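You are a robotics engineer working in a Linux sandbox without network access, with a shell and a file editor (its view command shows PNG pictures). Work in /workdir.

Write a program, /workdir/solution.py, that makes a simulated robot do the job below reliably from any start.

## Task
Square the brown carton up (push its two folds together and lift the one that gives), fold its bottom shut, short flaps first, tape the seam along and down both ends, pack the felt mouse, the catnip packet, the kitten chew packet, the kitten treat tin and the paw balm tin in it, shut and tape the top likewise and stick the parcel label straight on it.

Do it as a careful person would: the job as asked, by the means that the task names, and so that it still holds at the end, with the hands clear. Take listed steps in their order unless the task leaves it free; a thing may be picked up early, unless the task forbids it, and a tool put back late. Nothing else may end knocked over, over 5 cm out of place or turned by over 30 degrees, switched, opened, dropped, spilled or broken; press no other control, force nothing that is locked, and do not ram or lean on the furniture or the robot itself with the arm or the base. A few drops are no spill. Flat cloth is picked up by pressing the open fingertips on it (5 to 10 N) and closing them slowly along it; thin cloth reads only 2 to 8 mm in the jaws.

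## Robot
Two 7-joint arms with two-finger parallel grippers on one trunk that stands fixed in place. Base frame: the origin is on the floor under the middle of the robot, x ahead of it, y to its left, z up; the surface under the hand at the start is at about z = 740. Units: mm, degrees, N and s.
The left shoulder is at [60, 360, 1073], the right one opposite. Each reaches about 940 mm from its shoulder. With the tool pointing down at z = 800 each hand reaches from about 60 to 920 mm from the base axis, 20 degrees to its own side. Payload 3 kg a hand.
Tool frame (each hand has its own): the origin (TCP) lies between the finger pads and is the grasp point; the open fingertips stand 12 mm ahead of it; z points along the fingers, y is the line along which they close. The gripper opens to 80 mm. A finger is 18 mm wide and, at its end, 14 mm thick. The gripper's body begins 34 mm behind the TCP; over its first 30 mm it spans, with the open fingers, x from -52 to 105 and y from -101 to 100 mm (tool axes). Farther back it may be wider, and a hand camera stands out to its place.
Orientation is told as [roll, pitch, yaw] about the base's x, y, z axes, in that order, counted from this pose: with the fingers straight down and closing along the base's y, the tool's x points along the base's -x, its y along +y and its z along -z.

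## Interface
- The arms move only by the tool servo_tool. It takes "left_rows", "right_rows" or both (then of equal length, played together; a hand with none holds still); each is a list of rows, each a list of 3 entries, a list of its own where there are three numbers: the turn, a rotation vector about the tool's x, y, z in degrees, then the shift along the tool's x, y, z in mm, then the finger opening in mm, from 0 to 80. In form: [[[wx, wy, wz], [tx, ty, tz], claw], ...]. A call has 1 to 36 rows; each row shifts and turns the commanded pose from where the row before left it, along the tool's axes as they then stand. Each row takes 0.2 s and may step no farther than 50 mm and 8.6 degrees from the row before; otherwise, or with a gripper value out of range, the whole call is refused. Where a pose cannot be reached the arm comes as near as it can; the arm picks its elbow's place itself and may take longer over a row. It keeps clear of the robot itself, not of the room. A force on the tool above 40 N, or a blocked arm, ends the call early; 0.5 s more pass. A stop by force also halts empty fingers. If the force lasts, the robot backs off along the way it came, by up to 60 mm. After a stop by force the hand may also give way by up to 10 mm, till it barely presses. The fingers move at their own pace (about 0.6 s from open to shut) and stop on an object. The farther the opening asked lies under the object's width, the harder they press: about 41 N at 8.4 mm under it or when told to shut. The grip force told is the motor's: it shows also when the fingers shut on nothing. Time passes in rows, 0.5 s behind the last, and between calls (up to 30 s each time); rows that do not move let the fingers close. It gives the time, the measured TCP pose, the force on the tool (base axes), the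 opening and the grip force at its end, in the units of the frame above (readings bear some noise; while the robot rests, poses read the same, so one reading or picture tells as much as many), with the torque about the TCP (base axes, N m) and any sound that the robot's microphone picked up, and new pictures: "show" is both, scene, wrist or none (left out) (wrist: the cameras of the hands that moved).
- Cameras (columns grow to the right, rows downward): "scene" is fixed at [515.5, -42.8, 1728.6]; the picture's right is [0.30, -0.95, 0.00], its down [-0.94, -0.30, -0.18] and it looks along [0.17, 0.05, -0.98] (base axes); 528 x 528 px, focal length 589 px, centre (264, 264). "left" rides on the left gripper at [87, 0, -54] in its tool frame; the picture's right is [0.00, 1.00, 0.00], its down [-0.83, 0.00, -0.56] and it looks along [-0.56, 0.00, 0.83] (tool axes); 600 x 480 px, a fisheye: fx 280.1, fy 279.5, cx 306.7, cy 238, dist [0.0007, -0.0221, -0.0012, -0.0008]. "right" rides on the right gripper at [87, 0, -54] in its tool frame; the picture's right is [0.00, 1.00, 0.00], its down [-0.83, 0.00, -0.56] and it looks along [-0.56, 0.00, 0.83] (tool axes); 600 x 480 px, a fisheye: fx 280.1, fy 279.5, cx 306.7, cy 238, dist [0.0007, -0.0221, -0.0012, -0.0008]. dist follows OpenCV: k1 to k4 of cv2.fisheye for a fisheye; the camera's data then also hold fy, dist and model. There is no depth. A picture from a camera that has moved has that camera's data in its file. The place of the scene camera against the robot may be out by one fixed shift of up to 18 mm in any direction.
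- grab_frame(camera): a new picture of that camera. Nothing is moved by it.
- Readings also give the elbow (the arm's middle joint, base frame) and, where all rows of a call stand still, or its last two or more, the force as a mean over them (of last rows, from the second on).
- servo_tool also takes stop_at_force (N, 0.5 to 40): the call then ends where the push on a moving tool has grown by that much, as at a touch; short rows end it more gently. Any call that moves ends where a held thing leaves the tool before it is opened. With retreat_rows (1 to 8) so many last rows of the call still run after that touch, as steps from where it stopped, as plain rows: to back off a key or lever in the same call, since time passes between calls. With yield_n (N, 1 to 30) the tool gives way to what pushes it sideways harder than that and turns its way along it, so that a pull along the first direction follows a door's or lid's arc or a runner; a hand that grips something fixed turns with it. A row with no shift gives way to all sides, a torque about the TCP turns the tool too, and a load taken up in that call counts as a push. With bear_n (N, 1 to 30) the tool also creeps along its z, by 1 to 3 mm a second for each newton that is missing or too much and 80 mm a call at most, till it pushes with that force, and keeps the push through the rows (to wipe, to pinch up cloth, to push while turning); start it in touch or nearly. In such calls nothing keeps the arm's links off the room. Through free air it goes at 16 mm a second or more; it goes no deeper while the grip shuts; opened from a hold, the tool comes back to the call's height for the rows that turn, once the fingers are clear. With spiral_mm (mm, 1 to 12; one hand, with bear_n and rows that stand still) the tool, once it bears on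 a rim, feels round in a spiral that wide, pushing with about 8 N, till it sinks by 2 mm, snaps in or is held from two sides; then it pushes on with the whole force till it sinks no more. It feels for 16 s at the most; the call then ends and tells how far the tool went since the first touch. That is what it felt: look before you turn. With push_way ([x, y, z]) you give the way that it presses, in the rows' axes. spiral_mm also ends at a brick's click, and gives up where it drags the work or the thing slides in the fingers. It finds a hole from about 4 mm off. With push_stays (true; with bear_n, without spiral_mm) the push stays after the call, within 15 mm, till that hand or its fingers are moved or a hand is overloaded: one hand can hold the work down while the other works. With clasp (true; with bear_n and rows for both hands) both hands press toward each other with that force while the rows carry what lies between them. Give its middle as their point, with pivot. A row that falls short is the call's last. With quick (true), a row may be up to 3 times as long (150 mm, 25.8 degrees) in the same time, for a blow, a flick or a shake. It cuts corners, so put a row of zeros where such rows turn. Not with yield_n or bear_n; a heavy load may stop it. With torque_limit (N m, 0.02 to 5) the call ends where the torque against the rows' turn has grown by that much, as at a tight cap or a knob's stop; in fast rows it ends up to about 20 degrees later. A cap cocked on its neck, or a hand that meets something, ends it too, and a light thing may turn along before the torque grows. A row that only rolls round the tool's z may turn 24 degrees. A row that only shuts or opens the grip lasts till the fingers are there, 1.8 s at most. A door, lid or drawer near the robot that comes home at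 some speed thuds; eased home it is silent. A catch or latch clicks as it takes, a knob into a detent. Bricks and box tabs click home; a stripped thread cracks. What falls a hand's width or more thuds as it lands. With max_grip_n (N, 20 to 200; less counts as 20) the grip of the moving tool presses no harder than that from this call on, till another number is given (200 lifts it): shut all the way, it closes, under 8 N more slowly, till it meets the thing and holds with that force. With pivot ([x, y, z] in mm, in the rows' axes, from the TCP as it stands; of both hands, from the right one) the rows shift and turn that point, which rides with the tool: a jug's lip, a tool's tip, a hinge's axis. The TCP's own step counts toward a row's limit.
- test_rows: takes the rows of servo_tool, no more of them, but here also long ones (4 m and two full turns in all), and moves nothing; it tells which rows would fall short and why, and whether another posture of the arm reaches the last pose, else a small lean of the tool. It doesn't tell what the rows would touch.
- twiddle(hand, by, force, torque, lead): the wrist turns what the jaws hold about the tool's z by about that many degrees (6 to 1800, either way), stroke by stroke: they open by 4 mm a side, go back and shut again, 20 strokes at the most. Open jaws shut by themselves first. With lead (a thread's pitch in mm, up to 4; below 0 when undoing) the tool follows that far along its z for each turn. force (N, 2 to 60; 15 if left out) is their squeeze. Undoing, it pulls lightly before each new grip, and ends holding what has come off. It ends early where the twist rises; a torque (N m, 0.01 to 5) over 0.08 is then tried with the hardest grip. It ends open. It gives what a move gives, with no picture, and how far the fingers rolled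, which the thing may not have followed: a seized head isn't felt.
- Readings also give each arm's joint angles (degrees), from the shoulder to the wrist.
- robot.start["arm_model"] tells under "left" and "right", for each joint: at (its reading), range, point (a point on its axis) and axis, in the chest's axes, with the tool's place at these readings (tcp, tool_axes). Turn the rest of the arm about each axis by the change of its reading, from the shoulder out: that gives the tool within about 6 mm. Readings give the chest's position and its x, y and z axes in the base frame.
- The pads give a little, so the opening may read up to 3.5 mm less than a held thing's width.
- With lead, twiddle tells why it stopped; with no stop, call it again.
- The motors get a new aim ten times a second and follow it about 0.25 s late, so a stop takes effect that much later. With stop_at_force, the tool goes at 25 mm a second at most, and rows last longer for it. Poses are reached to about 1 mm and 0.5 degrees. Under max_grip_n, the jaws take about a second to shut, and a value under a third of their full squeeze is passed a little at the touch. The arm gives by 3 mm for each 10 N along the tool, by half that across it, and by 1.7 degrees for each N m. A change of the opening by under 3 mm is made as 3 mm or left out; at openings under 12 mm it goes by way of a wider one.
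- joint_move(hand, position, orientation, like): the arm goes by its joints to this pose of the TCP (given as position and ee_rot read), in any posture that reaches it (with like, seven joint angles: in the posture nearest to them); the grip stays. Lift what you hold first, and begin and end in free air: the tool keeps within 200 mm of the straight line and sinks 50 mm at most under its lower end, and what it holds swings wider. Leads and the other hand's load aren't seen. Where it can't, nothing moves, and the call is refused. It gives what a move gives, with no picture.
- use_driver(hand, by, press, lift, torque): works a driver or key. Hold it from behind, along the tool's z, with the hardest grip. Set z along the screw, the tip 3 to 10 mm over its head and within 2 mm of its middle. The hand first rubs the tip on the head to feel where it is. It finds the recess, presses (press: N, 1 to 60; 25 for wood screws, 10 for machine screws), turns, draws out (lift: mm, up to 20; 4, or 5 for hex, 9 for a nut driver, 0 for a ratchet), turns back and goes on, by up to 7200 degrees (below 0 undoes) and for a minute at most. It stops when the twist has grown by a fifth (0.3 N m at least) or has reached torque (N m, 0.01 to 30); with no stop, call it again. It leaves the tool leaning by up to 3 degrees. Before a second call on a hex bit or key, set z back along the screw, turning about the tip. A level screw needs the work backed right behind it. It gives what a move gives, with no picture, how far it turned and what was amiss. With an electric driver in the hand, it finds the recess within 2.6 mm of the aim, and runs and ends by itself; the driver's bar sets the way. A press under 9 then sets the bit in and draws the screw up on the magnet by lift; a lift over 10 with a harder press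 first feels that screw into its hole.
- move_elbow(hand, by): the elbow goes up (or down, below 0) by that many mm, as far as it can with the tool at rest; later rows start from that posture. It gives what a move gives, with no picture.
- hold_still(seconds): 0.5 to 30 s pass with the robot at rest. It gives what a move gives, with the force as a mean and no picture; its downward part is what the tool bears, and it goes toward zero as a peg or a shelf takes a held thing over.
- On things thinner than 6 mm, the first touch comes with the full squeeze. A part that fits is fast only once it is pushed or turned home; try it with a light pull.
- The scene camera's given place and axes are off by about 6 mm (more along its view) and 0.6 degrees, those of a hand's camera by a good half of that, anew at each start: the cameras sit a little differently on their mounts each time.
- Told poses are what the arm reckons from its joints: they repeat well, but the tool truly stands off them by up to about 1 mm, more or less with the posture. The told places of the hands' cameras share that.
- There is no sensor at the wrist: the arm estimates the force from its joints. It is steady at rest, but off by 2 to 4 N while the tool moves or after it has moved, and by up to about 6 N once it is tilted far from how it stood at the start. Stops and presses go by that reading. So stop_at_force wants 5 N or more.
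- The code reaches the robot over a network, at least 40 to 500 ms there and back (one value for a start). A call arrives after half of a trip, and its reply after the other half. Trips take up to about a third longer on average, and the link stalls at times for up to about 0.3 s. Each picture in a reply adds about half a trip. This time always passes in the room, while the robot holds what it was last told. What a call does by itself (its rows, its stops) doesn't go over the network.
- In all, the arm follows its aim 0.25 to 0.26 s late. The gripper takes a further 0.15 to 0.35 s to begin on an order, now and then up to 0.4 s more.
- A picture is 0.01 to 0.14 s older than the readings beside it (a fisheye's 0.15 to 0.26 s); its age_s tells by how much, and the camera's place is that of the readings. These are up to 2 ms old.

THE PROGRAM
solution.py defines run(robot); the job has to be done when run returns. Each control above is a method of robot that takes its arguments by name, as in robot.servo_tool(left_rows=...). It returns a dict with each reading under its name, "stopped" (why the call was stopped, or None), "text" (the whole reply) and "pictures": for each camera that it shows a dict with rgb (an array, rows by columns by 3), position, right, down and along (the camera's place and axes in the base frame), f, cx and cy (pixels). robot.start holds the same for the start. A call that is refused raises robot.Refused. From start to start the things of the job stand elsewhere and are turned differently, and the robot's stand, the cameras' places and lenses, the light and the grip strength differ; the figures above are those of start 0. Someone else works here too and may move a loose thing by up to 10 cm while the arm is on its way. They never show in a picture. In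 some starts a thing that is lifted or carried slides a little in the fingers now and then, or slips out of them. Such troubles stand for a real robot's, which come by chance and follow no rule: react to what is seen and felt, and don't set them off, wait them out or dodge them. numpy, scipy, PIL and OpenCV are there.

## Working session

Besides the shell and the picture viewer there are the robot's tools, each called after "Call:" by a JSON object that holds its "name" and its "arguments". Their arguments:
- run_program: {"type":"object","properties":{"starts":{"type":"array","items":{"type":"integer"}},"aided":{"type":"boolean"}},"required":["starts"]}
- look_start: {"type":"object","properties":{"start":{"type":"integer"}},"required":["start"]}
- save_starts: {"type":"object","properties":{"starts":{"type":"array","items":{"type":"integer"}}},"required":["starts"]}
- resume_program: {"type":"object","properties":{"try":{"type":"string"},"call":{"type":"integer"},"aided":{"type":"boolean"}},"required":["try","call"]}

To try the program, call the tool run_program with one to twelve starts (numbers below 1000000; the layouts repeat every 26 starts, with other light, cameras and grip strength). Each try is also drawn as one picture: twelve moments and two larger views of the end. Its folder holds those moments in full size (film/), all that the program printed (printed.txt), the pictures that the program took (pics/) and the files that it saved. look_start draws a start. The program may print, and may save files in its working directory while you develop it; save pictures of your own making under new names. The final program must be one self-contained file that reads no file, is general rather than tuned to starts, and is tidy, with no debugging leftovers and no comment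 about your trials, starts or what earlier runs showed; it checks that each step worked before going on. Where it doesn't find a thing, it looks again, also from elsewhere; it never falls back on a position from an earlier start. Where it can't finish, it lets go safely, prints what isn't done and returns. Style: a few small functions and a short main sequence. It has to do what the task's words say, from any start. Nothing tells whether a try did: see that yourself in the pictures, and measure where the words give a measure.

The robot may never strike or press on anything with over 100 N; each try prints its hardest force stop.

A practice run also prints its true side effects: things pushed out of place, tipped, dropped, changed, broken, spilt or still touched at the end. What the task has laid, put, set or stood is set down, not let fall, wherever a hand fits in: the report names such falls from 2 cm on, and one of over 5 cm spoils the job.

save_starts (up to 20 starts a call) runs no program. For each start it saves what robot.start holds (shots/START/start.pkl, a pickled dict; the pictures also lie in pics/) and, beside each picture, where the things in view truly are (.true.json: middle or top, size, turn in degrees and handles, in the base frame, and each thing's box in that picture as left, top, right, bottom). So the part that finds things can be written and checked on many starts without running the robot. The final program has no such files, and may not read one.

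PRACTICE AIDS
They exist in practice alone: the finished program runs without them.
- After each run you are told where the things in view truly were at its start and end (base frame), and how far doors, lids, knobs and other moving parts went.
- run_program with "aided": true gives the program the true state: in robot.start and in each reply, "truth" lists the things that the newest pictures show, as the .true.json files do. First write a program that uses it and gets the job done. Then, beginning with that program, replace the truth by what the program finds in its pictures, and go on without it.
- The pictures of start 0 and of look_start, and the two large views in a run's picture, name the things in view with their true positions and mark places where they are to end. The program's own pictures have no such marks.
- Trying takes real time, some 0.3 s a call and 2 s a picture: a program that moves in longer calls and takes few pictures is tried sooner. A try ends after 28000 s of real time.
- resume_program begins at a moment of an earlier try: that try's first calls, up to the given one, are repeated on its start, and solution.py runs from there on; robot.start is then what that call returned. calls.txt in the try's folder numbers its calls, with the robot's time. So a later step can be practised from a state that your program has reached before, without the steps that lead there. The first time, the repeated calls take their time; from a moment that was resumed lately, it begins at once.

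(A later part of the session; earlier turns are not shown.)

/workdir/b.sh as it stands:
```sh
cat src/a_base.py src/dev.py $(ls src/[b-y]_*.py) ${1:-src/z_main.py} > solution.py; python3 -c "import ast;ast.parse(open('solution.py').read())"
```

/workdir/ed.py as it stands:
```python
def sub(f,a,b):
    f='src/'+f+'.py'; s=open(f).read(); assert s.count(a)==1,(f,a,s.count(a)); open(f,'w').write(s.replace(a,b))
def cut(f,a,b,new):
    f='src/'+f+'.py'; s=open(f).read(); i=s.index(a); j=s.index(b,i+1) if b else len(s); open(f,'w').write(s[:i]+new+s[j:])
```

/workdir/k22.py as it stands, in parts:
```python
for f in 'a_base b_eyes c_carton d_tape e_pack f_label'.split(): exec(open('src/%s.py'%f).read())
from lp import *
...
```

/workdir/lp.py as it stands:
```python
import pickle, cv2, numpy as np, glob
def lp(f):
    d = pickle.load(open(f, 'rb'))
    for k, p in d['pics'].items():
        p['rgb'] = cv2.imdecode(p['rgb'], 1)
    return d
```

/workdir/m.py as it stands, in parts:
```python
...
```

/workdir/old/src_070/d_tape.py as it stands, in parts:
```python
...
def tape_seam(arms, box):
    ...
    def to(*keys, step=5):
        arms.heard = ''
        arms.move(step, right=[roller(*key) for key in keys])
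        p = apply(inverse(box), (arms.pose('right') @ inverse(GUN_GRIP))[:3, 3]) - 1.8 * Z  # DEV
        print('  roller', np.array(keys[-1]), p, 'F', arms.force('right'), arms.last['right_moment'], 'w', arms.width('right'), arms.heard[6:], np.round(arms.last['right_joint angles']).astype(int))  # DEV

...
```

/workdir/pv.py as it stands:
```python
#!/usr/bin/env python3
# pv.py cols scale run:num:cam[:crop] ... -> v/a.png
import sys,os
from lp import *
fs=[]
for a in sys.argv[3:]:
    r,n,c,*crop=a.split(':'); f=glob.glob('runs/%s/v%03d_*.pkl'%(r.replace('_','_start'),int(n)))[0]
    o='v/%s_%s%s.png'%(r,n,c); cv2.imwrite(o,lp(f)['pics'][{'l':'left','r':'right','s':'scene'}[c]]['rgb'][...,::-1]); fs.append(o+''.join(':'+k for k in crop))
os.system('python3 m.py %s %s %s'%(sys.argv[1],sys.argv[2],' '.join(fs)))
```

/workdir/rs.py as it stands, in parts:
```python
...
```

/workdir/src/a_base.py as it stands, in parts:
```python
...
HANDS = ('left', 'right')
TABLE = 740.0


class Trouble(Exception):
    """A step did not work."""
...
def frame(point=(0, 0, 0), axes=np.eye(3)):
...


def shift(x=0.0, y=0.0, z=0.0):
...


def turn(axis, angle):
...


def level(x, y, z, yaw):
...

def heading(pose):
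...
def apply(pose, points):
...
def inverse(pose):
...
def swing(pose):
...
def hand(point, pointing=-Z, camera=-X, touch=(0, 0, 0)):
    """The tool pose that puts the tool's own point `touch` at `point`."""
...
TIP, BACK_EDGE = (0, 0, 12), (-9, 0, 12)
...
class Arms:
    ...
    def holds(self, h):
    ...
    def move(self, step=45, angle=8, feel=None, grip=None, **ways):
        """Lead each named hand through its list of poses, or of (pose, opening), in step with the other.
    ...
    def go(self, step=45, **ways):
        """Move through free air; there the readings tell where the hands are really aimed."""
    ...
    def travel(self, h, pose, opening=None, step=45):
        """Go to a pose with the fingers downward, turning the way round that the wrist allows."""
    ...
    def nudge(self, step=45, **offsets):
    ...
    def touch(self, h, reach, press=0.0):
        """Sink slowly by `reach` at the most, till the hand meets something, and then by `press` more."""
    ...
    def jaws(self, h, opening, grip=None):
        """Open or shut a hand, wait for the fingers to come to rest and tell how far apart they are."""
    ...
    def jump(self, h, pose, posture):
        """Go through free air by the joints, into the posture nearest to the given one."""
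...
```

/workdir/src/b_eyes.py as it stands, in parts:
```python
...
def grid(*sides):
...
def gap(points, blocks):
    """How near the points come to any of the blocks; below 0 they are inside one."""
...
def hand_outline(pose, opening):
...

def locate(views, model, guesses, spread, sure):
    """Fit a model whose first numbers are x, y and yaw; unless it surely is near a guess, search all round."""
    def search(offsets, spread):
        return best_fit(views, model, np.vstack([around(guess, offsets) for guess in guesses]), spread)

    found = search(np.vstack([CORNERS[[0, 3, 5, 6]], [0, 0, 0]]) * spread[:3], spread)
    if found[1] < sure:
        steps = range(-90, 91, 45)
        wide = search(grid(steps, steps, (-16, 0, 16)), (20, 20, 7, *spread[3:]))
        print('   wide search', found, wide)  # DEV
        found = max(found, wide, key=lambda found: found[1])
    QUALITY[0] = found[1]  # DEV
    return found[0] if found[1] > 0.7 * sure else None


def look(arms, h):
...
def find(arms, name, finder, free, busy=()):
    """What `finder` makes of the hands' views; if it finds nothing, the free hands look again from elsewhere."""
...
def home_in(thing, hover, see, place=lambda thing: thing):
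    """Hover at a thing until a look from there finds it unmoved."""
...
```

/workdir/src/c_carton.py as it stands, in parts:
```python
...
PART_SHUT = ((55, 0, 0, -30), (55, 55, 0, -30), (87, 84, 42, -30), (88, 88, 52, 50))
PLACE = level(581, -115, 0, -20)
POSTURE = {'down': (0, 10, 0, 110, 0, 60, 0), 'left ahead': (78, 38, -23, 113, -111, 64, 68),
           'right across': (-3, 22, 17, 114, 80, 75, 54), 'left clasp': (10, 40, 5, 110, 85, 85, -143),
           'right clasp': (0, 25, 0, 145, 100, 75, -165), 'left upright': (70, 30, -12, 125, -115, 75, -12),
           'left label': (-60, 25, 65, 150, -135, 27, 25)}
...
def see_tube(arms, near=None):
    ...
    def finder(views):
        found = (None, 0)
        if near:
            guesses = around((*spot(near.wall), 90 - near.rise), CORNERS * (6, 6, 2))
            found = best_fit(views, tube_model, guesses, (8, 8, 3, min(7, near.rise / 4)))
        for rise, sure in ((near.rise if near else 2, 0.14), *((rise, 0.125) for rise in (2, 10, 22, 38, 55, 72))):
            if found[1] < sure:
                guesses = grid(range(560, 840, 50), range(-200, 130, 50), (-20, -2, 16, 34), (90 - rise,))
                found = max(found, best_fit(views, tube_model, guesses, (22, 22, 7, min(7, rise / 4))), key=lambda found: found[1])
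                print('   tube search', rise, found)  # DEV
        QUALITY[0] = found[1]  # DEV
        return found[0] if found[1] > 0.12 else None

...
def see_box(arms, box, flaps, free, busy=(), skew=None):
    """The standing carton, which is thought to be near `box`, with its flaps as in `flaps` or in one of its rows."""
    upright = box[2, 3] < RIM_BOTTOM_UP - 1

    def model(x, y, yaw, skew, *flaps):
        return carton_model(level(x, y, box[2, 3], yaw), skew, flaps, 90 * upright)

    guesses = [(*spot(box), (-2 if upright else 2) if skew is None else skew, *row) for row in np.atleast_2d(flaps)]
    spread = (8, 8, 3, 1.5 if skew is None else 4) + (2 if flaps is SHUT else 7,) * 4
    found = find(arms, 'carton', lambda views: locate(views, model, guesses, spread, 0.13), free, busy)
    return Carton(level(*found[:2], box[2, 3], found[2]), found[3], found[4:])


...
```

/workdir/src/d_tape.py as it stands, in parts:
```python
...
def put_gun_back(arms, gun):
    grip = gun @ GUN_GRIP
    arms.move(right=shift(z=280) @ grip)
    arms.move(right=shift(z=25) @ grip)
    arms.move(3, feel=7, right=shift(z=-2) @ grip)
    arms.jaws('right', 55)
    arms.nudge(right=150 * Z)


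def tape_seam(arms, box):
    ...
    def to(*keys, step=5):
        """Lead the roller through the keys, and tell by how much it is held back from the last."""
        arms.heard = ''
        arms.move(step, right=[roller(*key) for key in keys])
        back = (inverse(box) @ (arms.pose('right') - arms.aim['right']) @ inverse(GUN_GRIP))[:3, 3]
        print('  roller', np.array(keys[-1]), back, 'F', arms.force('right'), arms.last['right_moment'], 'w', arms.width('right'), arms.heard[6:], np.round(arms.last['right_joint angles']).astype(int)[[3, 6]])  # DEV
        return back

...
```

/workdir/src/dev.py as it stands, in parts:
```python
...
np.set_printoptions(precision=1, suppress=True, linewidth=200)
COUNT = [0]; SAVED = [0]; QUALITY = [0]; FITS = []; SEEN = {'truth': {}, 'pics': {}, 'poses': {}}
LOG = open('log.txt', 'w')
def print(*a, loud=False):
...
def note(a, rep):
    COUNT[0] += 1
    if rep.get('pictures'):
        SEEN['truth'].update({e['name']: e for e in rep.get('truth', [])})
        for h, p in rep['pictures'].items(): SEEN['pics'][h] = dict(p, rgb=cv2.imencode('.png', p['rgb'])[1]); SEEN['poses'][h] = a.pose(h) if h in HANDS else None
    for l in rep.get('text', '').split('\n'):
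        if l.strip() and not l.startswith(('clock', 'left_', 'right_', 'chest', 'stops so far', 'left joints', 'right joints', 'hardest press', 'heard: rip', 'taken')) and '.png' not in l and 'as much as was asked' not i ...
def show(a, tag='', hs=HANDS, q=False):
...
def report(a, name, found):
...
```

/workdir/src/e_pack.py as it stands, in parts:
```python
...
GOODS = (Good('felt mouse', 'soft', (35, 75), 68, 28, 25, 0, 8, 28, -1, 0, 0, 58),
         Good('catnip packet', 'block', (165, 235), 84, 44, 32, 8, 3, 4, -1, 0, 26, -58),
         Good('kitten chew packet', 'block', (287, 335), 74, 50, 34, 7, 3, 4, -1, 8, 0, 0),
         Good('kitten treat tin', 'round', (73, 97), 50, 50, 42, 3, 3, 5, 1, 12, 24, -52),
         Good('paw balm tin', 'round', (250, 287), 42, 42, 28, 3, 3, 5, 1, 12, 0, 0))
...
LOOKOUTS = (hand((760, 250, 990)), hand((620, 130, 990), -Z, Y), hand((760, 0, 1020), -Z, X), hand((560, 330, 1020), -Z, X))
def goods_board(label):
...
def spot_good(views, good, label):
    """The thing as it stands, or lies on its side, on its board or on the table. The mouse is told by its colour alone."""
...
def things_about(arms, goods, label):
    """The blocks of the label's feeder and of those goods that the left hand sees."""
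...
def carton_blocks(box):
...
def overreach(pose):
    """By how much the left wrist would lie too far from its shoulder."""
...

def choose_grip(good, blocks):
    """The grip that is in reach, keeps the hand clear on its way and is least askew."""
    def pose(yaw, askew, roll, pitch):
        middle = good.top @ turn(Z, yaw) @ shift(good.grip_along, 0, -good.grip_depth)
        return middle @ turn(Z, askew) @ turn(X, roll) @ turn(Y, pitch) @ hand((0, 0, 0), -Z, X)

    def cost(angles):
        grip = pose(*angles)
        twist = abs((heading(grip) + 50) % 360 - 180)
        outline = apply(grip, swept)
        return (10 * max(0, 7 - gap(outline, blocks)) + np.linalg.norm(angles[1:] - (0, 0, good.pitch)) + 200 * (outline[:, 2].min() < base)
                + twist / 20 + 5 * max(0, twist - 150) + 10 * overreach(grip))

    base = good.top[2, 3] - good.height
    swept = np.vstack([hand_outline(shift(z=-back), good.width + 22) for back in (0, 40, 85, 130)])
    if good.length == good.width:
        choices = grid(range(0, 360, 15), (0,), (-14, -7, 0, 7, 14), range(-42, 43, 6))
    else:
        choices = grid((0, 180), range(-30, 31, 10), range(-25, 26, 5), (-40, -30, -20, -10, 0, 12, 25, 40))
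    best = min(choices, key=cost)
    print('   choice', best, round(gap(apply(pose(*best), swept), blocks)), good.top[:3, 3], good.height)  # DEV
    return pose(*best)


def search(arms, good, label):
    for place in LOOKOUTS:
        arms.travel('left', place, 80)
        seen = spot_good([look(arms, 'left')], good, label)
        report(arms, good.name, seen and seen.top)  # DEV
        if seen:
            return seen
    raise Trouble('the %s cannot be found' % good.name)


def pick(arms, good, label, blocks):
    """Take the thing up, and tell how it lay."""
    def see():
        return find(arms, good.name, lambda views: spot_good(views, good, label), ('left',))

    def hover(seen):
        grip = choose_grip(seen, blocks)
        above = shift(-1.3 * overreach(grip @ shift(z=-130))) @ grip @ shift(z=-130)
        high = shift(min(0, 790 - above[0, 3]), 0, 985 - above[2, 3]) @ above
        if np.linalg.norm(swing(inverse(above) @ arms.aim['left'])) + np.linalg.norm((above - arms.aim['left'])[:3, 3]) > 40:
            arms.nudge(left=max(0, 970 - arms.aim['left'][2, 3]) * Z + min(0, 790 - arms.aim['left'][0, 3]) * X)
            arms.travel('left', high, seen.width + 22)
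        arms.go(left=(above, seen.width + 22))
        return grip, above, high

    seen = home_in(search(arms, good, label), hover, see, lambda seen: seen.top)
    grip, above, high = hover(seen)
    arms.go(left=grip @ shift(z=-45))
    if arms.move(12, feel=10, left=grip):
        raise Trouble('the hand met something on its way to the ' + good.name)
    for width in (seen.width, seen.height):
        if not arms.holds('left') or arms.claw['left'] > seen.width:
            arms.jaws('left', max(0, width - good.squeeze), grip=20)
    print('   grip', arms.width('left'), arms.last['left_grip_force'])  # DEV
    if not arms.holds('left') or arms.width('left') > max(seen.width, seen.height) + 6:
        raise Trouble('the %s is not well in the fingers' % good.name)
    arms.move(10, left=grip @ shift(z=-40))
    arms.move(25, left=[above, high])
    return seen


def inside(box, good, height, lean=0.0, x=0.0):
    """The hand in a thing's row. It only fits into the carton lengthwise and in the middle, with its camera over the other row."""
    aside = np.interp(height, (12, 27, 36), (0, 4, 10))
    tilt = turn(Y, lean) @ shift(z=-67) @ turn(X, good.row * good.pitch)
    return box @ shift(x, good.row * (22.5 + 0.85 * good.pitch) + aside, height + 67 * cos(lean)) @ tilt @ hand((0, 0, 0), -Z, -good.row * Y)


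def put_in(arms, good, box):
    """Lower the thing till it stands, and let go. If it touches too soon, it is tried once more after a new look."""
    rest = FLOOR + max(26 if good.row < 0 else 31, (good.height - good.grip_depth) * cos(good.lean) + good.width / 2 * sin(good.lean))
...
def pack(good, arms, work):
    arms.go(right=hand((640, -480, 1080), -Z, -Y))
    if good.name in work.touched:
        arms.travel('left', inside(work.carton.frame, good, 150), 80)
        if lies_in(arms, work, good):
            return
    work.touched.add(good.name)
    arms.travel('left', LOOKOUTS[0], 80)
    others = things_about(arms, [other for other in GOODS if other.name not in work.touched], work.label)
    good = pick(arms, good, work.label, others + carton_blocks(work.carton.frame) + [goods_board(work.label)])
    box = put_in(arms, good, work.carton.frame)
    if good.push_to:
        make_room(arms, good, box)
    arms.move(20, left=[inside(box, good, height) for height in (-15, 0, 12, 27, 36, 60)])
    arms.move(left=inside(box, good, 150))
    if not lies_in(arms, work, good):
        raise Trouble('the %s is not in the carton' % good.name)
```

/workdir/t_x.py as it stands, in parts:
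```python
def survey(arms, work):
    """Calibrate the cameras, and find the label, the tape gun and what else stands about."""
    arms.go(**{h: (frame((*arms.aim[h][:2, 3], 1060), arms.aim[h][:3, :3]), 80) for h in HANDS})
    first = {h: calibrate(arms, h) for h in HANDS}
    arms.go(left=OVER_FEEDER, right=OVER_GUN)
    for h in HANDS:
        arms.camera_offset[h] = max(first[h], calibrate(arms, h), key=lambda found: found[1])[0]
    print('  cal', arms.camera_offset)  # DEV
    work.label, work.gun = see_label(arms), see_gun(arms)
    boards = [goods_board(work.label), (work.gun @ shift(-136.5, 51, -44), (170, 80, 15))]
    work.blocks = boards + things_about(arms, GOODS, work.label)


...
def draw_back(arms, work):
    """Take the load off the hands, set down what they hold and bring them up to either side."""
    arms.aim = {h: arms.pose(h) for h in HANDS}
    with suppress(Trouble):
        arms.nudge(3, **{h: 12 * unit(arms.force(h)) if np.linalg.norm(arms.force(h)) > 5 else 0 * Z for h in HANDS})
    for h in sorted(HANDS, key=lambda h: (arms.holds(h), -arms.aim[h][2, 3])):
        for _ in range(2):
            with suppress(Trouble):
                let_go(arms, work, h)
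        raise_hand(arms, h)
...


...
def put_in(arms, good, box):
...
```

```bash
cd /workdir && cat > e1.py <<'E'
from ed import *
sub('c_carton',"PLACE = level(581, -115, 0, -20)","PLACE = level(572, -108, 0, -30)")
# slower default
s=open('src/a_base.py').read().replace('step=45','step=FREE').replace("TABLE = 740.0\n","TABLE = 740.0\nFREE = 32  # The length of a row in free air.\n"); open('src/a_base.py','w').write(s)
# wide search
sub('b_eyes','''def locate(views, model, guesses, spread, sure):
    """Fit a model whose first numbers are x, y and yaw; unless it surely is near a guess, search all round."""''','''def locate(views, model, guesses, spread, sure, loose=True):
    """Fit a model whose first numbers are x, y and yaw; unless a loose thing surely is near a guess, search all round."""''')
sub('b_eyes',"    if found[1] < sure:\n        steps","    if loose and found[1] < sure:\n        steps")
sub('b_eyes',"        found = max(found, wide, key=lambda found: found[1])\n","        found = wide if wide[1] > 1.2 * found[1] else found\n")
sub('c_carton',"locate(views, model, guesses, spread, 0.13), free","locate(views, model, guesses, spread, 0.13, not busy), free")
sub('d_tape',"np.round(arms.last['right_joint angles']).astype(int)[[3, 6]])","np.round(arms.last['right_joint angles']).astype(int))")
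sub('d_tape','''    arms.move(right=shift(z=280) @ grip)
    arms.move(right=shift(z=25) @ grip)
''','''    show(arms, 'gun away', ('right',), q=True)  # DEV
    try:
        arms.move(right=shift(z=280) @ grip)
    except Trouble:
        with suppress(Trouble):
            arms.nudge(20, right=(1220 - arms.aim['right'][2, 3]) * Z)
        arms.jump('right', shift(z=380) @ grip, POSTURE['down'])
    show(arms, 'gun over', ('right',), q=True)  # DEV
    arms.move(20, right=shift(z=25) @ grip)
''')
sub('z_main','''    for h in sorted(HANDS, key=lambda h: (arms.holds(h)''','''    if arms.holds('right'):
        with suppress(Trouble):  # The tape tears off while the other hand still holds the carton.
            arms.go(15, right=arms.aim['right'] @ shift(z=-160))
    for h in sorted(HANDS, key=lambda h: (arms.holds(h)''')
sub('dev','''    for l in rep.get('text', '')''','''    for h in HANDS:
        q = np.array(a.last[h + '_joint angles']); m = np.minimum(q - (-164, -99, -164, 6, -164, -33, -209), (164, 99, 164, 174, 164, 179, 119) - q)
        key = (h, m.argmin()) if m.min() < 8 else None
        if key and key != TIGHT.get(h): print('   #%d tight %s' % (COUNT[0], h), q.round().astype(int), [f.name for f in traceback.extract_stack() if f.name not in ('call', 'move', 'go', 'note', 'nudge', 'to')][-1])
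        TIGHT[h] = key
    for l in rep.get('text', '')''')
sub('dev',"COUNT = [0];","TIGHT = {}; COUNT = [0];")
# drag
cut('e_pack','def choose_grip','def search','''def swept(opening):
    """The outline of the hand on its way to the tool's origin."""
    return np.vstack([hand_outline(shift(z=-back), opening) for back in (0, 40, 85, 130)])


def strain(pose):
    """How awkward a pose is for the left arm."""
    twist = abs((heading(pose) + 50) % 360 - 180)
    return twist / 20 + 5 * max(0, twist - 150) + 10 * overreach(pose)


def grip_pose(good, yaw, askew, roll=0, pitch=0):
    middle = good.top @ turn(Z, yaw) @ shift(good.grip_along, 0, -good.grip_depth)
    return middle @ turn(Z, askew) @ turn(X, roll) @ turn(Y, pitch) @ hand((0, 0, 0), -Z, X)


def choose_grip(good, blocks):
    """The grip that is in reach, keeps the hand clear on its way and is least askew."""
    def cost(angles):
        grip = grip_pose(good, *angles)
        outline = apply(grip, sweep)
        return (10 * max(0, 7 - gap(outline, blocks)) + np.linalg.norm(angles[1:] - (0, 0, good.pitch))
                + 200 * (outline[:, 2].min() < good.top[2, 3] - good.height) + strain(grip))

    sweep = swept(good.width + 22)
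    if good.length == good.width:
        choices = grid(range(0, 360, 15), (0,), (-14, -7, 0, 7, 14), range(-42, 43, 6))
    else:
        choices = grid((0, 180), range(-30, 31, 10), range(-25, 26, 5), (-40, -30, -20, -10, 0, 12, 25, 40))
    best = min(choices, key=cost)
    print('   choice', best, round(gap(apply(grip_pose(good, *best), sweep), blocks)), good.top[:3, 3], good.height)  # DEV
    return grip_pose(good, *best)


def drag_clear(arms, good, blocks):
    """Press on a thing that the hand cannot get round, and slide it to where it can."""
    def on_way(points, way):
        return np.vstack([points + part * way for part in (0, 0.25, 0.5, 0.75, 1)])

    def cost(way):
        room = max(gap(outline + way, blocks) for outline in outlines)
        return (np.linalg.norm(way) / 10 + 5 * max(0, 5 - room) + 10 * max(0, 5 - gap(on_way(rim, way), blocks))
                + max(0, abs(good.top[0, 3] + way[0] - 690) - 170))

    outlines = [apply(grip_pose(good, yaw, askew), swept(good.width + 22)) for yaw in (0, 180) for askew in (-20, 0, 20)]
    rim = apply(good.top, grid(np.linspace(-0.5, 0.5, 5), (-0.5, 0, 0.5), (1,)) * (good.length, good.width, 7 - good.height))
    way = min(grid(range(-120, 121, 12), range(-120, 121, 12), (0,)), key=cost)
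    presses = [good.top @ turn(Z, yaw) @ turn(Y, lean) @ hand((0, 0, 0), -Z, X, TIP) for yaw in range(0, 360, 15) for lean in (0, -8, 8)]
    press = min(presses, key=lambda pose: strain(pose) + 10 * max(0, 12 - gap(on_way(apply(pose, swept(0)), way), blocks)))
    print('   drag', way, cost(way), heading(press), press[:3, 2], gap(on_way(apply(press, swept(0)), way), blocks))  # DEV
    arms.travel('left', shift(z=200) @ press, 0)
    arms.go(20, left=[press @ shift(z=-back) for back in (130, 12)])
    arms.touch('left', 25, 1.5)
    show(arms, 'pressed', ('left',), q=True)  # DEV
    arms.nudge(4, left=way)
    show(arms, 'dragged', ('left',), q=True)  # DEV
    arms.go(20, left=[arms.aim['left'] @ shift(z=-back) for back in (130, 200)])


''')
sub('e_pack','''    seen = home_in(search(arms, good, label), hover, see, lambda seen: seen.top)
    grip, above, high = hover(seen)
''','''    seen = search(arms, good, label)
    for _ in range(2):
        if gap(apply(choose_grip(seen, blocks), swept(seen.width + 22)), blocks) < 1:
            drag_clear(arms, seen, blocks)
            seen = search(arms, good, label)
    seen = home_in(seen, hover, see, lambda seen: seen.top)
    grip, above, high = hover(seen)
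    if gap(apply(grip, swept(seen.width + 22)), blocks) < -3:
        raise Trouble('the hand does not get round the ' + good.name)
''')
E
python3 e1.py && sh b.sh && grep -n "STEP" runs/079_start49/log.txt runs/079_start51/log.txt runs/079_start42/log.txt | grep mouse
```

```text
runs/079_start49/log.txt:78:STEP #186 t=383 pack the felt mouse
runs/079_start49/log.txt:88:STEP #210 t=421 pack the felt mouse
runs/079_start49/log.txt:101:STEP #235 t=461 pack the felt mouse
runs/079_start49/log.txt:114:STEP #260 t=504 pack the felt mouse
runs/079_start49/log.txt:127:STEP #285 t=547 pack the felt mouse
runs/079_start51/log.txt:79:STEP #179 t=355 pack the felt mouse
runs/079_start51/log.txt:89:STEP #203 t=390 pack the felt mouse
runs/079_start51/log.txt:101:STEP #228 t=429 pack the felt mouse
runs/079_start51/log.txt:113:STEP #253 t=470 pack the felt mouse
runs/079_start51/log.txt:125:STEP #278 t=509 pack the felt mouse
runs/079_start42/log.txt:80:STEP #194 t=450 pack the felt mouse
runs/079_start42/log.txt:89:STEP #215 t=496 pack the felt mouse
runs/079_start42/log.txt:101:STEP #240 t=550 pack the felt mouse
runs/079_start42/log.txt:113:STEP #265 t=606 pack the felt mouse
runs/079_start42/log.txt:125:STEP #288 t=655 pack the felt mouse
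```

```bash
cd /workdir && N=1 python3 rs.py 079_49 210
```

```text
(no output)
```

Call:
{"name": "resume_program", "arguments": {"try": "079_start49", "call": 210, "aided": true}}

```text
start 49: the program ran to its end; ended at 832 s after 187 calls; force stops 0; side effects: none; picture: runs/080_start49/film.png
truly, at the start (base frame, mm): brown carton middle [630.0, 5.0, 742.0], turned -78.0 degrees; felt mouse middle [661.0, 173.0, 762.0], turned 0.0 degrees; brown carton inside top [591.0, -3.0, 828.0], turned -78.0 degrees; catnip packet middle [836.0, 313.0, 766.0], turned -88.0 degrees; kitten chew packet middle [752.0, 315.0, 767.0], turned -93.0 degrees; kitten treat tin middle [836.0, 193.0, 771.0], turned -90.0 degrees; paw balm tin middle [756.0, 215.0, 764.0], turned -90.0 degrees; parcel label middle [583.0, 297.0, 825.0], turned -90.0 degrees; label feeder middle [609.0, 297.0, 787.0], turned -90.0 degrees; brown carton back wall middle [664.0, -162.0, 752.0], turned to 178.0 degrees (shut 90.0, open 0.0); brown carton right wall middle [669.0, -187.0, 745.0], turned to 2.0 degrees (shut 90.0, open 0.0); brown carton back bottom flap middle [577.0, -180.0, 752.0], turned to 0.0 degrees (shut 90.0, open 0.0); brown carton right bottom flap middle [586.0, -204.0, 745.0], turned to -0.0 degrees (shut 90.0, open 0.0); brown carton back top flap middle [751.0, -144.0, 752.0], turned to 0.0 degrees (shut 90.0, open 0.0); brown carton right top flap middle [753.0, -169.0, 745.0], turned to -0.0 degrees (shut 90.0, open 0.0); goods board middle [700.0, 255.0, 745.0], turned -90.0 degrees
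truly, at the end (base frame, mm): brown carton middle [555.0, -195.0, 787.0], turned 160.0 degrees; felt mouse middle [631.0, 203.0, 762.0], turned 21.0 degrees; catnip packet middle [836.0, 313.0, 766.0], turned -88.0 degrees; kitten chew packet middle [752.0, 315.0, 767.0], turned -93.0 degrees; kitten treat tin middle [836.0, 193.0, 771.0], turned -90.0 degrees; paw balm tin middle [756.0, 215.0, 764.0], turned -90.0 degrees; parcel label middle [583.0, 297.0, 825.0], turned -90.0 degrees; brown carton front top flap middle [555.0, -195.0, 876.0], turned to -0.1 degrees (shut 90.0, open 0.0); label feeder middle [609.0, 297.0, 787.0], turned -90.0 degrees; brown carton left top flap middle [687.0, -149.0, 872.0], turned to -0.0 degrees (shut 90.0, open 0.0); blue tape gun middle [690.0, -419.0, 779.0], turned 12.0 degrees; tape gun board middle [697.0, -418.0, 745.0], turned -81.0 degrees; goods board middle [700.0, 255.0, 745.0], turned -90.0 degrees; brown carton left wall middle [687.0, -149.0, 787.0], turned to 87.7 degrees (shut 90.0, open 0.0); brown carton right top flap middle [476.0, -75.0, 872.0], turned to 0.1 degrees (shut 90.0, open 0.0); tea towel middle [450.0, 702.0, 882.0], its own corners [[283.0, 815.0, 880.0], [285.0, 811.0, 882.0], [292.0, 812.0, 883.0], [296.0, 812.0, 886.0]], 27% lying open
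truly, parts that move: brown carton back wall turns from 90 (shut) to 0 (open) degrees: 178 at the start, 55.4 to 178 on the way, 92.3 at the end; brown carton right wall turns from 90 (shut) to 0 (open) degrees: 2 at the start, 2 to 124.6 on the way, 87.7 at the end; brown carton back bottom flap turns from 90 (shut) to 0 (open) degrees: 0 at the start, -35.4 to 90.3 on the way, 90.1 at the end; brown carton right bottom flap turns from 90 (shut) to 0 (open) degrees: -0 at the start, -0 to 90.7 on the way, 89.9 at the end; brown carton back top flap turns from 90 (shut) to 0 (open) degrees: 0 at the start, -34.6 to 7.3 on the way, -29.3 at the end; brown carton right top flap turns from 90 (shut) to 0 (open) degrees: -0 at the start, -0 to 0.1 on the way, 0.1 at the end; brown carton left wall turns from 90 (shut) to 0 (open) degrees: 2 at the start, 2 to 124.6 on the way, 87.7 at the end; brown carton left top flap turns from 90 (shut) to 0 (open) degrees: 0 at the start, 0 to 0 on the way, -0 at the end
FAILED #31 t=493 the hand does not get round the felt mouse | pick:1134 < pack:1208
FAILED #68 t=577 the hand does not get round the felt mouse | pick:1134 < pack:1208
FAILED #105 t=660 the hand does not get round the felt mouse | pick:1134 < pack:1208
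FAILED #142 t=742 the hand does not get round the felt mouse | pick:1134 < pack:1208
FAILED #179 t=820 the hand does not get round the felt mouse | pick:1134 < pack:1208
Not done: pack the felt mouse.
```

```bash
cd /workdir && cut -c1-200 runs/080_start49/log.txt | head -50
```

```text
STEP #0 t=421 pack the felt mouse
SEE 1 #3 t=428 carton [ 580.6 -110.3  -19.2   -1.6   -0.3    0.5   -1.2  -28.3] q0.18 err [-0.4  1.9  0.8  1. ] bt-29 fb90 ft0 lt0 rt0 
   packed
   in box felt mouse [] []
SEE 2 #8 t=435 felt mouse None q0.19 err  
SEE 3 #10 t=438 felt mouse [621.7 205.1   7.6] q0.00 err [17.7  4.1] 
   choice [  0  30   0 -40] -9 [621.7 205.1 775. ] 25
   drag [ 72 -12   0] 7.299315036357863 97.59464263916014 [-0.   0.1 -1. ] 3.7327122664910624
pressed #14 t=449 l[622.4 200.3 782.6] F[ 0.  -0.5  2.4] w0 q[ 10  35   7 115 -20  35 -50]
dragged #15 t=453 l[694.3 188.8 782.5] F[ 0.6  0.2 -2. ] w0 q[ 10  44   7  97 -18  43 -53]
SEE 4 #18 t=459 felt mouse [634.2 206.6  12.5] q0.00 err [22.2  5.6] 
   choice [  0  30   0 -40] -9 [634.2 206.6 775. ] 25
   drag [ 60 -36   0] 6.99714227381436 87.52880859375 [ 0.   0.1 -1. ] 3.7666933760286567
pressed #22 t=472 l[633.2 202.5 784.3] F[1.  0.7 1.8] w0 q[  9  36   8 114 -22  34 -59]
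dragged #23 t=476 l[692.7 167.5 785.1] F[-1.   2.1 -1.3] w0 q[ 11  44   8  97 -20  43 -60]
SEE 5 #26 t=482 felt mouse [633.9 207.2  14. ] q0.00 err [19.9  5.2] 
   choice [  0  30   0 -40] -9 [633.9 207.2 775. ] 25
SEE 6 #30 t=490 felt mouse [629.5 209.9  14. ] q0.00 err [15.5  7.9] 
   choice [  0  30   0 -30] -11 [629.5 209.9 775. ] 25
FAILED #31 t=493 the hand does not get round the felt mouse | pick:1134 < pack:1208
end #31 t=493 l[582.4 164.2 878.6] F[0.  1.4 0.1] w50 q[ 17  18   8 128 -58  36 -63] r[ 639.8 -480.7 1080. ] F[-1.1 -0.2  0.8] w14 q[  -3    7   -9  108    1   65 -102]
SEE 7 #34 t=493 failed None q0.00 err  
While trying to pack the felt mouse: the hand does not get round the felt mouse.
STEP #39 t=505 pack the felt mouse
SEE 8 #42 t=512 carton [ 580.6 -111.7  -19.7   -2.3   -0.6   -0.    -1.7  -28. ] q0.18 err [-0.4  0.5  0.3  0.4] bt-29 fb90 ft0 lt0 rt0 
   packed
   in box felt mouse [] []
SEE 9 #47 t=520 felt mouse [635.  207.6  12.5] q0.19 err [21.   5.6] 
   choice [  0  30   0 -30] -10 [635.  207.6 775. ] 25
   drag [ 60 -24   0] 6.727161724370612 87.52880859375 [ 0.   0.1 -1. ] 3.230198859763275
pressed #51 t=533 l[634.8 203.5 783.3] F[-2.3  1.2  3.2] w0 q[  8  36   8 114 -22  35 -59]
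dragged #52 t=537 l[694.7 179.3 782.5] F[0.2 1.5 0.2] w0 q[  9  44   9  97 -21  42 -61]
SEE 10 #55 t=543 felt mouse [636.4 208.1  15.9] q0.00 err [16.4  7.1] 
   choice [  0  30   0 -30] -10 [636.4 208.1 775. ] 25
   drag [ 60 -48   0] 7.683749084919418 90.94539642333984 [-0.   0.1 -1. ] 4.428184413728246
pressed #59 t=556 l[636.4 204.6 785. ] F[-0.1  0.9  0.8] w0 q[  8  36   8 113 -21  35 -56]
dragged #60 t=561 l[697.1 157.  783.9] F[ 0.2  1.  -1. ] w0 q[ 11  46   9  95 -20  44 -57]
SEE 11 #63 t=567 felt mouse [638.7 207.9  18.4] q0.00 err [16.7  5.9] 
   choice [  0  30   0 -40] -9 [638.7 207.9 775. ] 25
SEE 12 #67 t=575 felt mouse [637.8 206.6  22.4] q0.00 err [15.8  4.6] 
   choice [  0  20   0 -40] -9 [637.8 206.6 775. ] 25
FAILED #68 t=577 the hand does not get round the felt mouse | pick:1134 < pack:1208
end #68 t=577 l[576.2 149.6 866.1] F[ 2.3  2.1 -0.7] w50 q[ 23  20   6 128 -71  42 -50] r[ 640.8 -480.7 1080.6] F[-0.9  3.3 -0.2] w14 q[  -4    7   -8  108    1   65 -103]
SEE 13 #71 t=577 failed None q0.00 err  
While trying to pack the felt mouse: the hand does not get round the felt mouse.
STEP #76 t=589 pack the felt mouse
SEE 14 #79 t=596 carton [ 580.8 -110.   -19.4   -1.7   -0.2    0.3   -1.3  -28.1] q0.18 err [-0.2  2.2  0.6  0.9] bt-29 fb90 ft0 lt0 rt0 
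   packed
   in box felt mouse [] []
SEE 15 #84 t=604 felt mouse [638.6 207.3  15.9] q0.19 err [16.6  5.3] 
```

```bash
cd /workdir && cat > e1.py <<'E'
from ed import *
cut('e_pack','def swept','def inside','''def swept(good):
    """The outline of the open hand on its way to the tool's origin."""
    return np.vstack([hand_outline(shift(z=-back), min(80, good.width + 22)) for back in (0, 40, 85, 130)])


def endways(good):
    return good._replace(top=good.top @ turn(Z, 90), length=good.width, width=good.length, grip_along=0, pitch=0)


def grip_pose(good, yaw, askew=0, roll=0, pitch=0):
    middle = good.top @ turn(Z, yaw) @ shift(good.grip_along, 0, -good.grip_depth)
    return middle @ turn(Z, askew) @ turn(X, roll) @ turn(Y, pitch) @ hand((0, 0, 0), -Z, X)


def choose_grip(good, blocks):
    """The grip that is in reach, keeps the hand clear on its way and is least askew, and how clear it keeps."""
    def cost(angles):
        grip = grip_pose(good, *angles)
        outline, twist = apply(grip, sweep), abs((heading(grip) + 50) % 360 - 180)
        return (10 * max(0, 7 - gap(outline, blocks)) + 200 * (outline[:, 2].min() < good.top[2, 3] - good.height) + 10 * overreach(grip)
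                + np.linalg.norm(angles[1:] * (1 + 2 * (good.width > 60), 1, 1) - (0, 0, good.pitch)) + twist / 20 + 5 * max(0, twist - 150))

    sweep = swept(good)
    if good.length == good.width:
        choices = grid(range(0, 360, 15), (0,), (-14, -7, 0, 7, 14), range(-42, 43, 6))
    else:
        choices = grid((0, 180), range(-30, 31, 10), range(-25, 26, 5), (-40, -30, -20, -10, 0, 12, 25, 40))
    grip = grip_pose(good, *min(choices, key=cost))
    print('   choice', min(choices, key=cost), round(gap(apply(grip, sweep), blocks)), good.top[:3, 3], good.width)  # DEV
    return grip, gap(apply(grip, sweep), blocks)


def search(arms, good, label):
    for place in LOOKOUTS:
        arms.travel('left', place, 80)
        seen = spot_good([look(arms, 'left')], good, label)
        report(arms, good.name, seen and seen.top)  # DEV
        if seen:
            return seen
    raise Trouble('the %s cannot be found' % good.name)


def pick(arms, good, label, blocks, way=lambda good: good):
    """Take the thing up, and tell how it lay and where it was gripped."""
    def see():
        return find(arms, good.name, lambda views: spot_good(views, good._replace(top=None), label), ('left',))

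    def hover(seen):
        grip, room = choose_grip(way(seen), blocks)
        if room < -3:
            raise Trouble('the hand does not get round the ' + good.name)
        above = shift(-1.3 * overreach(grip @ shift(z=-130))) @ grip @ shift(z=-130)
        high, opening = shift(min(0, 790 - above[0, 3]), 0, 985 - above[2, 3]) @ above, min(80, way(seen).width + 22)
        if np.linalg.norm(swing(inverse(above) @ arms.aim['left'])) + np.linalg.norm((above - arms.aim['left'])[:3, 3]) > 40:
            arms.nudge(left=max(0, 970 - arms.aim['left'][2, 3]) * Z + min(0, 790 - arms.aim['left'][0, 3]) * X)
            arms.travel('left', high, opening)
        arms.go(left=(above, opening))
        return grip, above, high

    seen = home_in(good, hover, see, lambda seen: seen.top)
    grip, above, high = hover(seen)
    arms.go(left=grip @ shift(z=-45))
    if arms.move(12, feel=10, left=grip):
        raise Trouble('the hand met something on its way to the ' + good.name)
    for width in (way(seen).width, seen.height):
        if not arms.holds('left') or arms.claw['left'] > way(seen).width:
            arms.jaws('left', max(0, width - good.squeeze), grip=20)
    print('   grip', arms.width('left'), arms.last['left_grip_force'])  # DEV
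    if not arms.holds('left') or arms.width('left') > max(way(seen).width, seen.height) + 6:
        raise Trouble('the %s is not well in the fingers' % good.name)
    arms.move(10, left=grip @ shift(z=-40))
    arms.move(25, left=[above, high])
    return seen, grip


def move_clear(arms, good, label, blocks):
    """Take a thing that the hand cannot get round by its ends, and set it down where there is room."""
    def cost(way):
        room = min(gap(carrying + way, blocks), max(gap(outline + way, blocks) for outline in outlines))
        return np.linalg.norm(way) / 10 + 5 * max(0, 5 - room) + max(0, abs(good.top[0, 3] + way[0] - 690) - 130)

    good, grip = pick(arms, good, label, blocks, endways)
    carrying = apply(grip, swept(endways(good)))
    outlines = [apply(grip_pose(good, yaw, askew), swept(good)) for yaw in (0, 180) for askew in (-15, 0, 15)]
    there = frame(min(grid(range(-144, 145, 12), range(-144, 145, 12), (0,)), key=cost)) @ grip
    print('   there', there[:3, 3], cost((there - grip)[:3, 3]))  # DEV
    arms.move(25, left=[there @ shift(z=-back) for back in (130, 45)])
    arms.move(8, feel=6, left=there)
    arms.jaws('left', 80)
    arms.go(20, left=[there @ shift(z=-back) for back in (130, 200)])


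''')
sub('e_pack','''    others = things_about(arms, [other for other in GOODS if other.name not in work.touched], work.label)
    good = pick(arms, good, work.label, others + carton_blocks(work.carton.frame) + [goods_board(work.label)])
''','''    blocks = things_about(arms, [other for other in GOODS if other.name not in work.touched], work.label)
    blocks += carton_blocks(work.carton.frame) + [goods_board(work.label)]
    seen = search(arms, good, work.label)
    if choose_grip(seen, blocks)[1] < 0 and seen.length < 76:
        move_clear(arms, seen, work.label, blocks)
        seen = search(arms, good, work.label)
    good, _ = pick(arms, seen, work.label, blocks)
''')
E
python3 e1.py && grep -n "spot_good(views, good._replace" src/e_pack.py
```

```text
112:        return find(arms, good.name, lambda views: spot_good(views, good._replace(top=None), label), ('left',))
```

```bash
cd /workdir && cat > e1.py <<'E'
from ed import *
cut('e_pack','def pick','def inside','''def pick(arms, good, label, blocks):
    """Take the thing up, by its ends if the hand cannot get round its sides. Gives the thing as it is held, and the grip."""
    def see():
        return find(arms, good.name, lambda views: spot_good(views, good, label), ('left',))

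    def hover(seen):
        grip, room = choose_grip(seen, blocks)
        if room < 0 and seen.length < 76:
            seen = endways(seen)
            grip, room = choose_grip(seen, blocks)
        if room < -3:
            raise Trouble('the hand does not get round the ' + good.name)
        above = shift(-1.3 * overreach(grip @ shift(z=-130))) @ grip @ shift(z=-130)
        high, opening = shift(min(0, 790 - above[0, 3]), 0, 985 - above[2, 3]) @ above, min(80, seen.width + 22)
        if np.linalg.norm(swing(inverse(above) @ arms.aim['left'])) + np.linalg.norm((above - arms.aim['left'])[:3, 3]) > 40:
            arms.nudge(left=max(0, 970 - arms.aim['left'][2, 3]) * Z + min(0, 790 - arms.aim['left'][0, 3]) * X)
            arms.travel('left', high, opening)
        arms.go(left=(above, opening))
        return seen, grip, [above, high]

    held, grip, way_up = hover(home_in(search(arms, good, label), hover, see, lambda seen: seen.top))
    arms.go(left=grip @ shift(z=-45))
    if arms.move(12, feel=10, left=grip):
        raise Trouble('the hand met something on its way to the ' + good.name)
    for width in (held.width, held.height):
        if not arms.holds('left') or arms.claw['left'] > held.width:
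            arms.jaws('left', max(0, width - good.squeeze), grip=20)
    print('   grip', arms.width('left'), arms.last['left_grip_force'])  # DEV
    if not arms.holds('left') or arms.width('left') > max(held.width, held.height) + 6:
        raise Trouble('the %s is not well in the fingers' % good.name)
    arms.move(10, left=grip @ shift(z=-40))
    arms.move(25, left=way_up)
    return held, grip


def set_down_clear(arms, held, grip, blocks):
    """Set a thing that is held by its ends down where the hand can get round its sides."""
    def cost(way):
        room = min(gap(carrying + way, blocks), max(gap(outline + way, blocks) for outline in outlines))
        return np.linalg.norm(way) / 10 + 5 * max(0, 5 - room) + max(0, abs(grip[0, 3] + way[0] - 690) - 130)

    carrying, good = apply(grip, swept(held)), endways(held)
    outlines = [apply(grip_pose(good, yaw, askew), swept(good)) for yaw in (0, 180) for askew in (-15, 0, 15)]
    there = frame(min(grid(range(-144, 145, 12), range(-144, 145, 12), (0,)), key=cost)) @ grip
    print('   there', there[:3, 3], cost((there - grip)[:3, 3]))  # DEV
    arms.move(25, left=[there @ shift(z=-back) for back in (130, 45)])
    arms.move(8, feel=6, left=there)
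    arms.jaws('left', 80)
    arms.go(20, left=[there @ shift(z=-back) for back in (130, 200)])


''')
cut('e_pack','''    seen = search(arms, good, work.label)
    if choose''','''    box = put_in''','''    held, grip = pick(arms, good, work.label, blocks)
    if held.width > held.length:
        set_down_clear(arms, held, grip, blocks)
        held, grip = pick(arms, good, work.label, blocks)
    if held.width > held.length:
        raise Trouble('the hand does not get round the ' + good.name)
''')
sub('e_pack','box = put_in(arms, good, work','box = put_in(arms, held, work')
E
python3 e1.py && N=1 python3 rs.py 079_49 210
```

```text
(no output)
```

Call:
{"name": "resume_program", "arguments": {"try": "079_start49", "call": 210, "aided": true}}

```text
start 49: the program ran to its end; ended at 672 s after 120 calls; force stops 0; side effects: none; picture: runs/081_start49/film.png
truly, at the start (base frame, mm): brown carton middle [630.0, 5.0, 742.0], turned -78.0 degrees; felt mouse middle [661.0, 173.0, 762.0], turned 0.0 degrees; brown carton inside top [591.0, -3.0, 828.0], turned -78.0 degrees; catnip packet middle [836.0, 313.0, 766.0], turned -88.0 degrees; kitten chew packet middle [752.0, 315.0, 767.0], turned -93.0 degrees; kitten treat tin middle [836.0, 193.0, 771.0], turned -90.0 degrees; paw balm tin middle [756.0, 215.0, 764.0], turned -90.0 degrees; parcel label middle [583.0, 297.0, 825.0], turned -90.0 degrees; label feeder middle [609.0, 297.0, 787.0], turned -90.0 degrees; brown carton back wall middle [664.0, -162.0, 752.0], turned to 178.0 degrees (shut 90.0, open 0.0); brown carton right wall middle [669.0, -187.0, 745.0], turned to 2.0 degrees (shut 90.0, open 0.0); brown carton back bottom flap middle [577.0, -180.0, 752.0],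 turned to 0.0 degrees (shut 90.0, open 0.0); brown carton right bottom flap middle [586.0, -204.0, 745.0], turned to -0.0 degrees (shut 90.0, open 0.0); brown carton back top flap middle [751.0, -144.0, 752.0], turned to 0.0 degrees (shut 90.0, open 0.0); brown carton right top flap middle [753.0, -169.0, 745.0], turned to -0.0 degrees (shut 90.0, open 0.0); goods board middle [700.0, 255.0, 745.0], turned -90.0 degrees
truly, at the end (base frame, mm): brown carton middle [562.0, -194.0, 787.0], turned 161.0 degrees; felt mouse middle [652.0, -159.0, 759.0], turned -114.0 degrees; brown carton inside top [590.0, -112.0, 748.0], turned 161.0 degrees; catnip packet middle [836.0, 313.0, 766.0], turned -88.0 degrees; kitten chew packet middle [752.0, 315.0, 767.0], turned -93.0 degrees; kitten treat tin middle [836.0, 193.0, 771.0], turned -90.0 degrees; paw balm tin middle [756.0, 215.0, 764.0], turned -90.0 degrees; parcel label middle [583.0, 299.0, 825.0], turned -91.0 degrees; brown carton front top flap middle [561.0, -194.0, 876.0], turned to -0.1 degrees (shut 90.0, open 0.0); label feeder middle [609.0, 298.0, 787.0], turned -91.0 degrees; brown carton left top flap middle [693.0, -147.0, 872.0], turned to -0.0 degrees (shut 90.0, open 0.0); blue tape gun middle [690.0, -419.0, 779.0], turned 12.0 degrees; tape gun board middle [697.0, -418.0, 745.0], turned -81.0 degrees; goods board middle [700.0, 255.0, 745.0], turned -90.0 degrees; brown carton right top flap middle [480.0, -74.0, 872.0], turned to -0.9 degrees (shut 90.0, open 0.0); brown carton left wall middle [693.0, -147.0, 787.0], turned to 87.7 degrees (shut 90.0, open 0.0)
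truly, parts that move: brown carton back wall turns from 90 (shut) to 0 (open) degrees: 178 at the start, 92.3 to 178 on the way, 92.3 at the end; brown carton right wall turns from 90 (shut) to 0 (open) degrees: 2 at the start, 2 to 87.7 on the way, 87.7 at the end; brown carton back bottom flap turns from 90 (shut) to 0 (open) degrees: 0 at the start, 0 to 90.1 on the way, 90.1 at the end; brown carton right bottom flap turns from 90 (shut) to 0 (open) degrees: -0 at the start, -0 to 89.9 on the way, 89.8 at the end; brown carton back top flap turns from 90 (shut) to 0 (open) degrees: 0 at the start, -29.3 to 0 on the way, -29.2 at the end; brown carton right top flap turns from 90 (shut) to 0 (open) degrees: -0 at the start, -0.9 to 0.1 on the way, -0.9 at the end; brown carton front top flap turns from 90 (shut) to 0 (open) degrees: -0.1 at the start, -0.1 to -0.1 on the way, -0.1 at the end; brown carton left top flap turns from 90 (shut) to 0 (open) degrees: -0 at the start, -0 to -0 on the way, -0 at the end
FAILED #17 t=454 the hand met something on its way to the felt mouse | pick:1107 < pack:1195
FAILED #63 t=554 the hand does not get round the felt mouse | pack:1200
The parcel is done.
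```

```bash
cd /workdir && cut -c1-200 runs/081_start49/log.txt | head -40
```

```text
STEP #0 t=421 pack the felt mouse
SEE 1 #3 t=428 carton [ 580.5 -110.5  -19.1   -1.8   -0.3    0.5   -1.3  -28.4] q0.18 err [-0.5  1.7  0.9  0.9] bt-29 fb90 ft0 lt0 rt0 
   packed
   in box felt mouse [] []
SEE 2 #8 t=435 felt mouse None q0.18 err  
SEE 3 #10 t=438 felt mouse [621.1 203.3   6.3] q0.00 err [17.1  2.3] 
   choice [  0  30   0 -40] -9 [621.1 203.3 775. ] 28
   choice [  0   0   0 -20] 3 [621.1 203.3 775. ] 68
SEE 4 #14 t=446 felt mouse [622.3 204.3  10. ] q0.00 err [18.3  3.3] 
   choice [  0  20   0 -40] -9 [622.3 204.3 775. ] 28
   choice [  0   0   0 -20] 3 [622.3 204.3 775. ] 68
FAILED #17 t=454 the hand met something on its way to the felt mouse | pick:1107 < pack:1195
end #17 t=454 l[623.1 202.4 770.3] F[-1.1 -0.2 -0.4] w80 q[ 14  39   5 109 -30  46 -38] r[ 639.9 -480.6 1080. ] F[-0.4  1.8  1.4] w14 q[  -3    7   -9  108    1   65 -102]
SEE 5 #20 t=454 failed None q0.00 err  
While trying to pack the felt mouse: the hand met something on its way to the felt mouse.
STEP #25 t=467 pack the felt mouse
SEE 6 #28 t=474 carton [ 580.8 -111.1  -19.7   -2.3   -0.6    0.1   -1.6  -28.1] q0.18 err [-0.1  1.   0.3  0.4] bb90 bt-29 fb90 ft0 lt0 rb89 rt0 
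   packed
   in box felt mouse [] []
SEE 7 #33 t=481 felt mouse [630.5 207.3   7.1] q0.19 err [26.5  3.3] tilt 12
   choice [  0  30   0 -40] -12 [630.5 207.3 775. ] 28
   choice [  0   0   0 -20] 3 [630.5 207.3 775. ] 68
SEE 8 #37 t=490 felt mouse [621.8 206.5   8.7] q0.00 err [17.8  2.5] tilt 12
   choice [  0  30   0 -30] -10 [621.8 206.5 775. ] 28
   choice [  0   0   0 -20] 3 [621.8 206.5 775. ] 68
   grip 64.3 16.2
   there [693.8 134.5 767. ] 10.182337649086284
SEE 9 #50 t=524 felt mouse None q0.00 err  
SEE 10 #52 t=527 felt mouse [617. 197.   0.] q0.00 err [16. -2.] 
   choice [180 -20   0 -40] -9 [617. 197. 775.] 28
   choice [  0   0   0 -20] 3 [617. 197. 775.] 68
SEE 11 #56 t=535 felt mouse [619.3 195.6  -9.5] q0.00 err [18.3 -3.4] 
   choice [180 -30   0 -40] -5 [619.3 195.6 775. ] 28
   choice [  0   0   0 -20] 3 [619.3 195.6 775. ] 68
   grip 64.3 16.3
FAILED #63 t=554 the hand does not get round the felt mouse | pack:1200
end #63 t=554 l[611.1 152.1 984.6] F[ 0.1  0.7 -0.7] w42 q[ 12  16  15 111 -26  62 -59] r[ 639.9 -480.1 1079.4] F[-2.4  2.6  0.9] w14 q[  -4    7   -8  108    1   65 -102]
SEE 12 #66 t=554 failed None q0.00 err  
While trying to pack the felt mouse: the hand does not get round the felt mouse.
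STEP #73 t=577 pack the felt mouse
```

```bash
cd /workdir && cut -c1-200 runs/081_start49/log.txt | tail -n +41; python3 pv.py 4 0.66 081_49:5:l 081_49:8:l 081_49:10:l 081_49:12:l; grep -n "" runs/081_start49/calls.txt | sed -n '247,260p' | cut -c1-200
```

```text
SEE 13 #76 t=584 carton [ 580.  -111.3  -19.9   -2.4   -0.2    0.2   -1.4  -28. ] q0.18 err [-0.9  0.9  0.1  0.3] bt-29 fb90 ft0 lt0 rt0 
   packed
   in box felt mouse [] []
SEE 14 #81 t=592 felt mouse None q0.19 err  
SEE 15 #83 t=596 felt mouse [609.6 193.4 -32. ] q0.00 err [14.6 -9.6] 
   choice [180 -30   0 -30] 2 [609.6 193.4 775. ] 28
SEE 16 #87 t=602 felt mouse [609.9 192.9 -31. ] q0.00 err [ 14.9 -10.1] 
   choice [180 -30   0 -30] 2 [609.9 192.9 775. ] 28
   grip 17.4 16.1
SEE 17 #97 t=620 carton [ 580.5 -110.7  -19.6   -2.4    0.     0.3   -1.2  -28.8] q0.18 err [-0.4  1.5  0.4  0.3] bt-29 fb90 ft0 lt0 rt0 
rest 774.0 #99 t=630 l[ 575.  -134.   787.1] F[0.9 1.2 0.7] w17 q[ 28  53  20  84 -21  47 -55]
SEE 18 #101 t=634 carton [ 580.5 -109.8  -19.6   -2.4    0.     0.2   -1.5  -28.4] q0.18 err [-1.   2.2  0.4  0.6] bt-29 fb90 ft0 lt0 rt0 
SEE 19 #102 t=634 carton [ 581.3 -110.1  -19.7   -2.1   -0.9    0.    -1.6  -28. ] q0.17 err [-0.2  1.9  0.3  0.9] bt-29 fb90 ft0 lt0 rt0 
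rest 774.0 #105 t=646 l[ 577.  -132.9  784.4] F[ 0.5  1.1 -1.4] w17 q[ 28  54  20  83 -22  47 -54]
swept #110 t=655 l[ 577.4 -131.6  777.8] F[0.9 1.1 0. ] w80 q[ 28  54  19  83 -21  46 -55]
SEE 20 #114 t=660 carton [ 586.1 -108.4  -19.3   -2.2   -1.     0.5   -0.4  -28.6] q0.17 err [-1.   2.4 -0.3  0.1] bt-29 fb90 ft0 lt0 rt0 
   packed felt[ 79. -26. -73.] y-114 t172
   in box felt mouse [array([ 72.3, -38.1])] [63.9 24.9]
The parcel is done.
247:247 489.7 s grab_frame
248:248 494.0 s servo_tool
249:249 495.2 s servo_tool
250:250 497.7 s servo_tool
251:251 503.4 s servo_tool
252:252 504.2 s servo_tool
253:253 505.7 s servo_tool
254:254 507.9 s servo_tool
255:255 513.1 s servo_tool
256:256 515.6 s servo_tool
257:257 517.3 s servo_tool
258:258 520.2 s servo_tool
259:259 523.8 s servo_tool
260:260 524.0 s grab_frame
```

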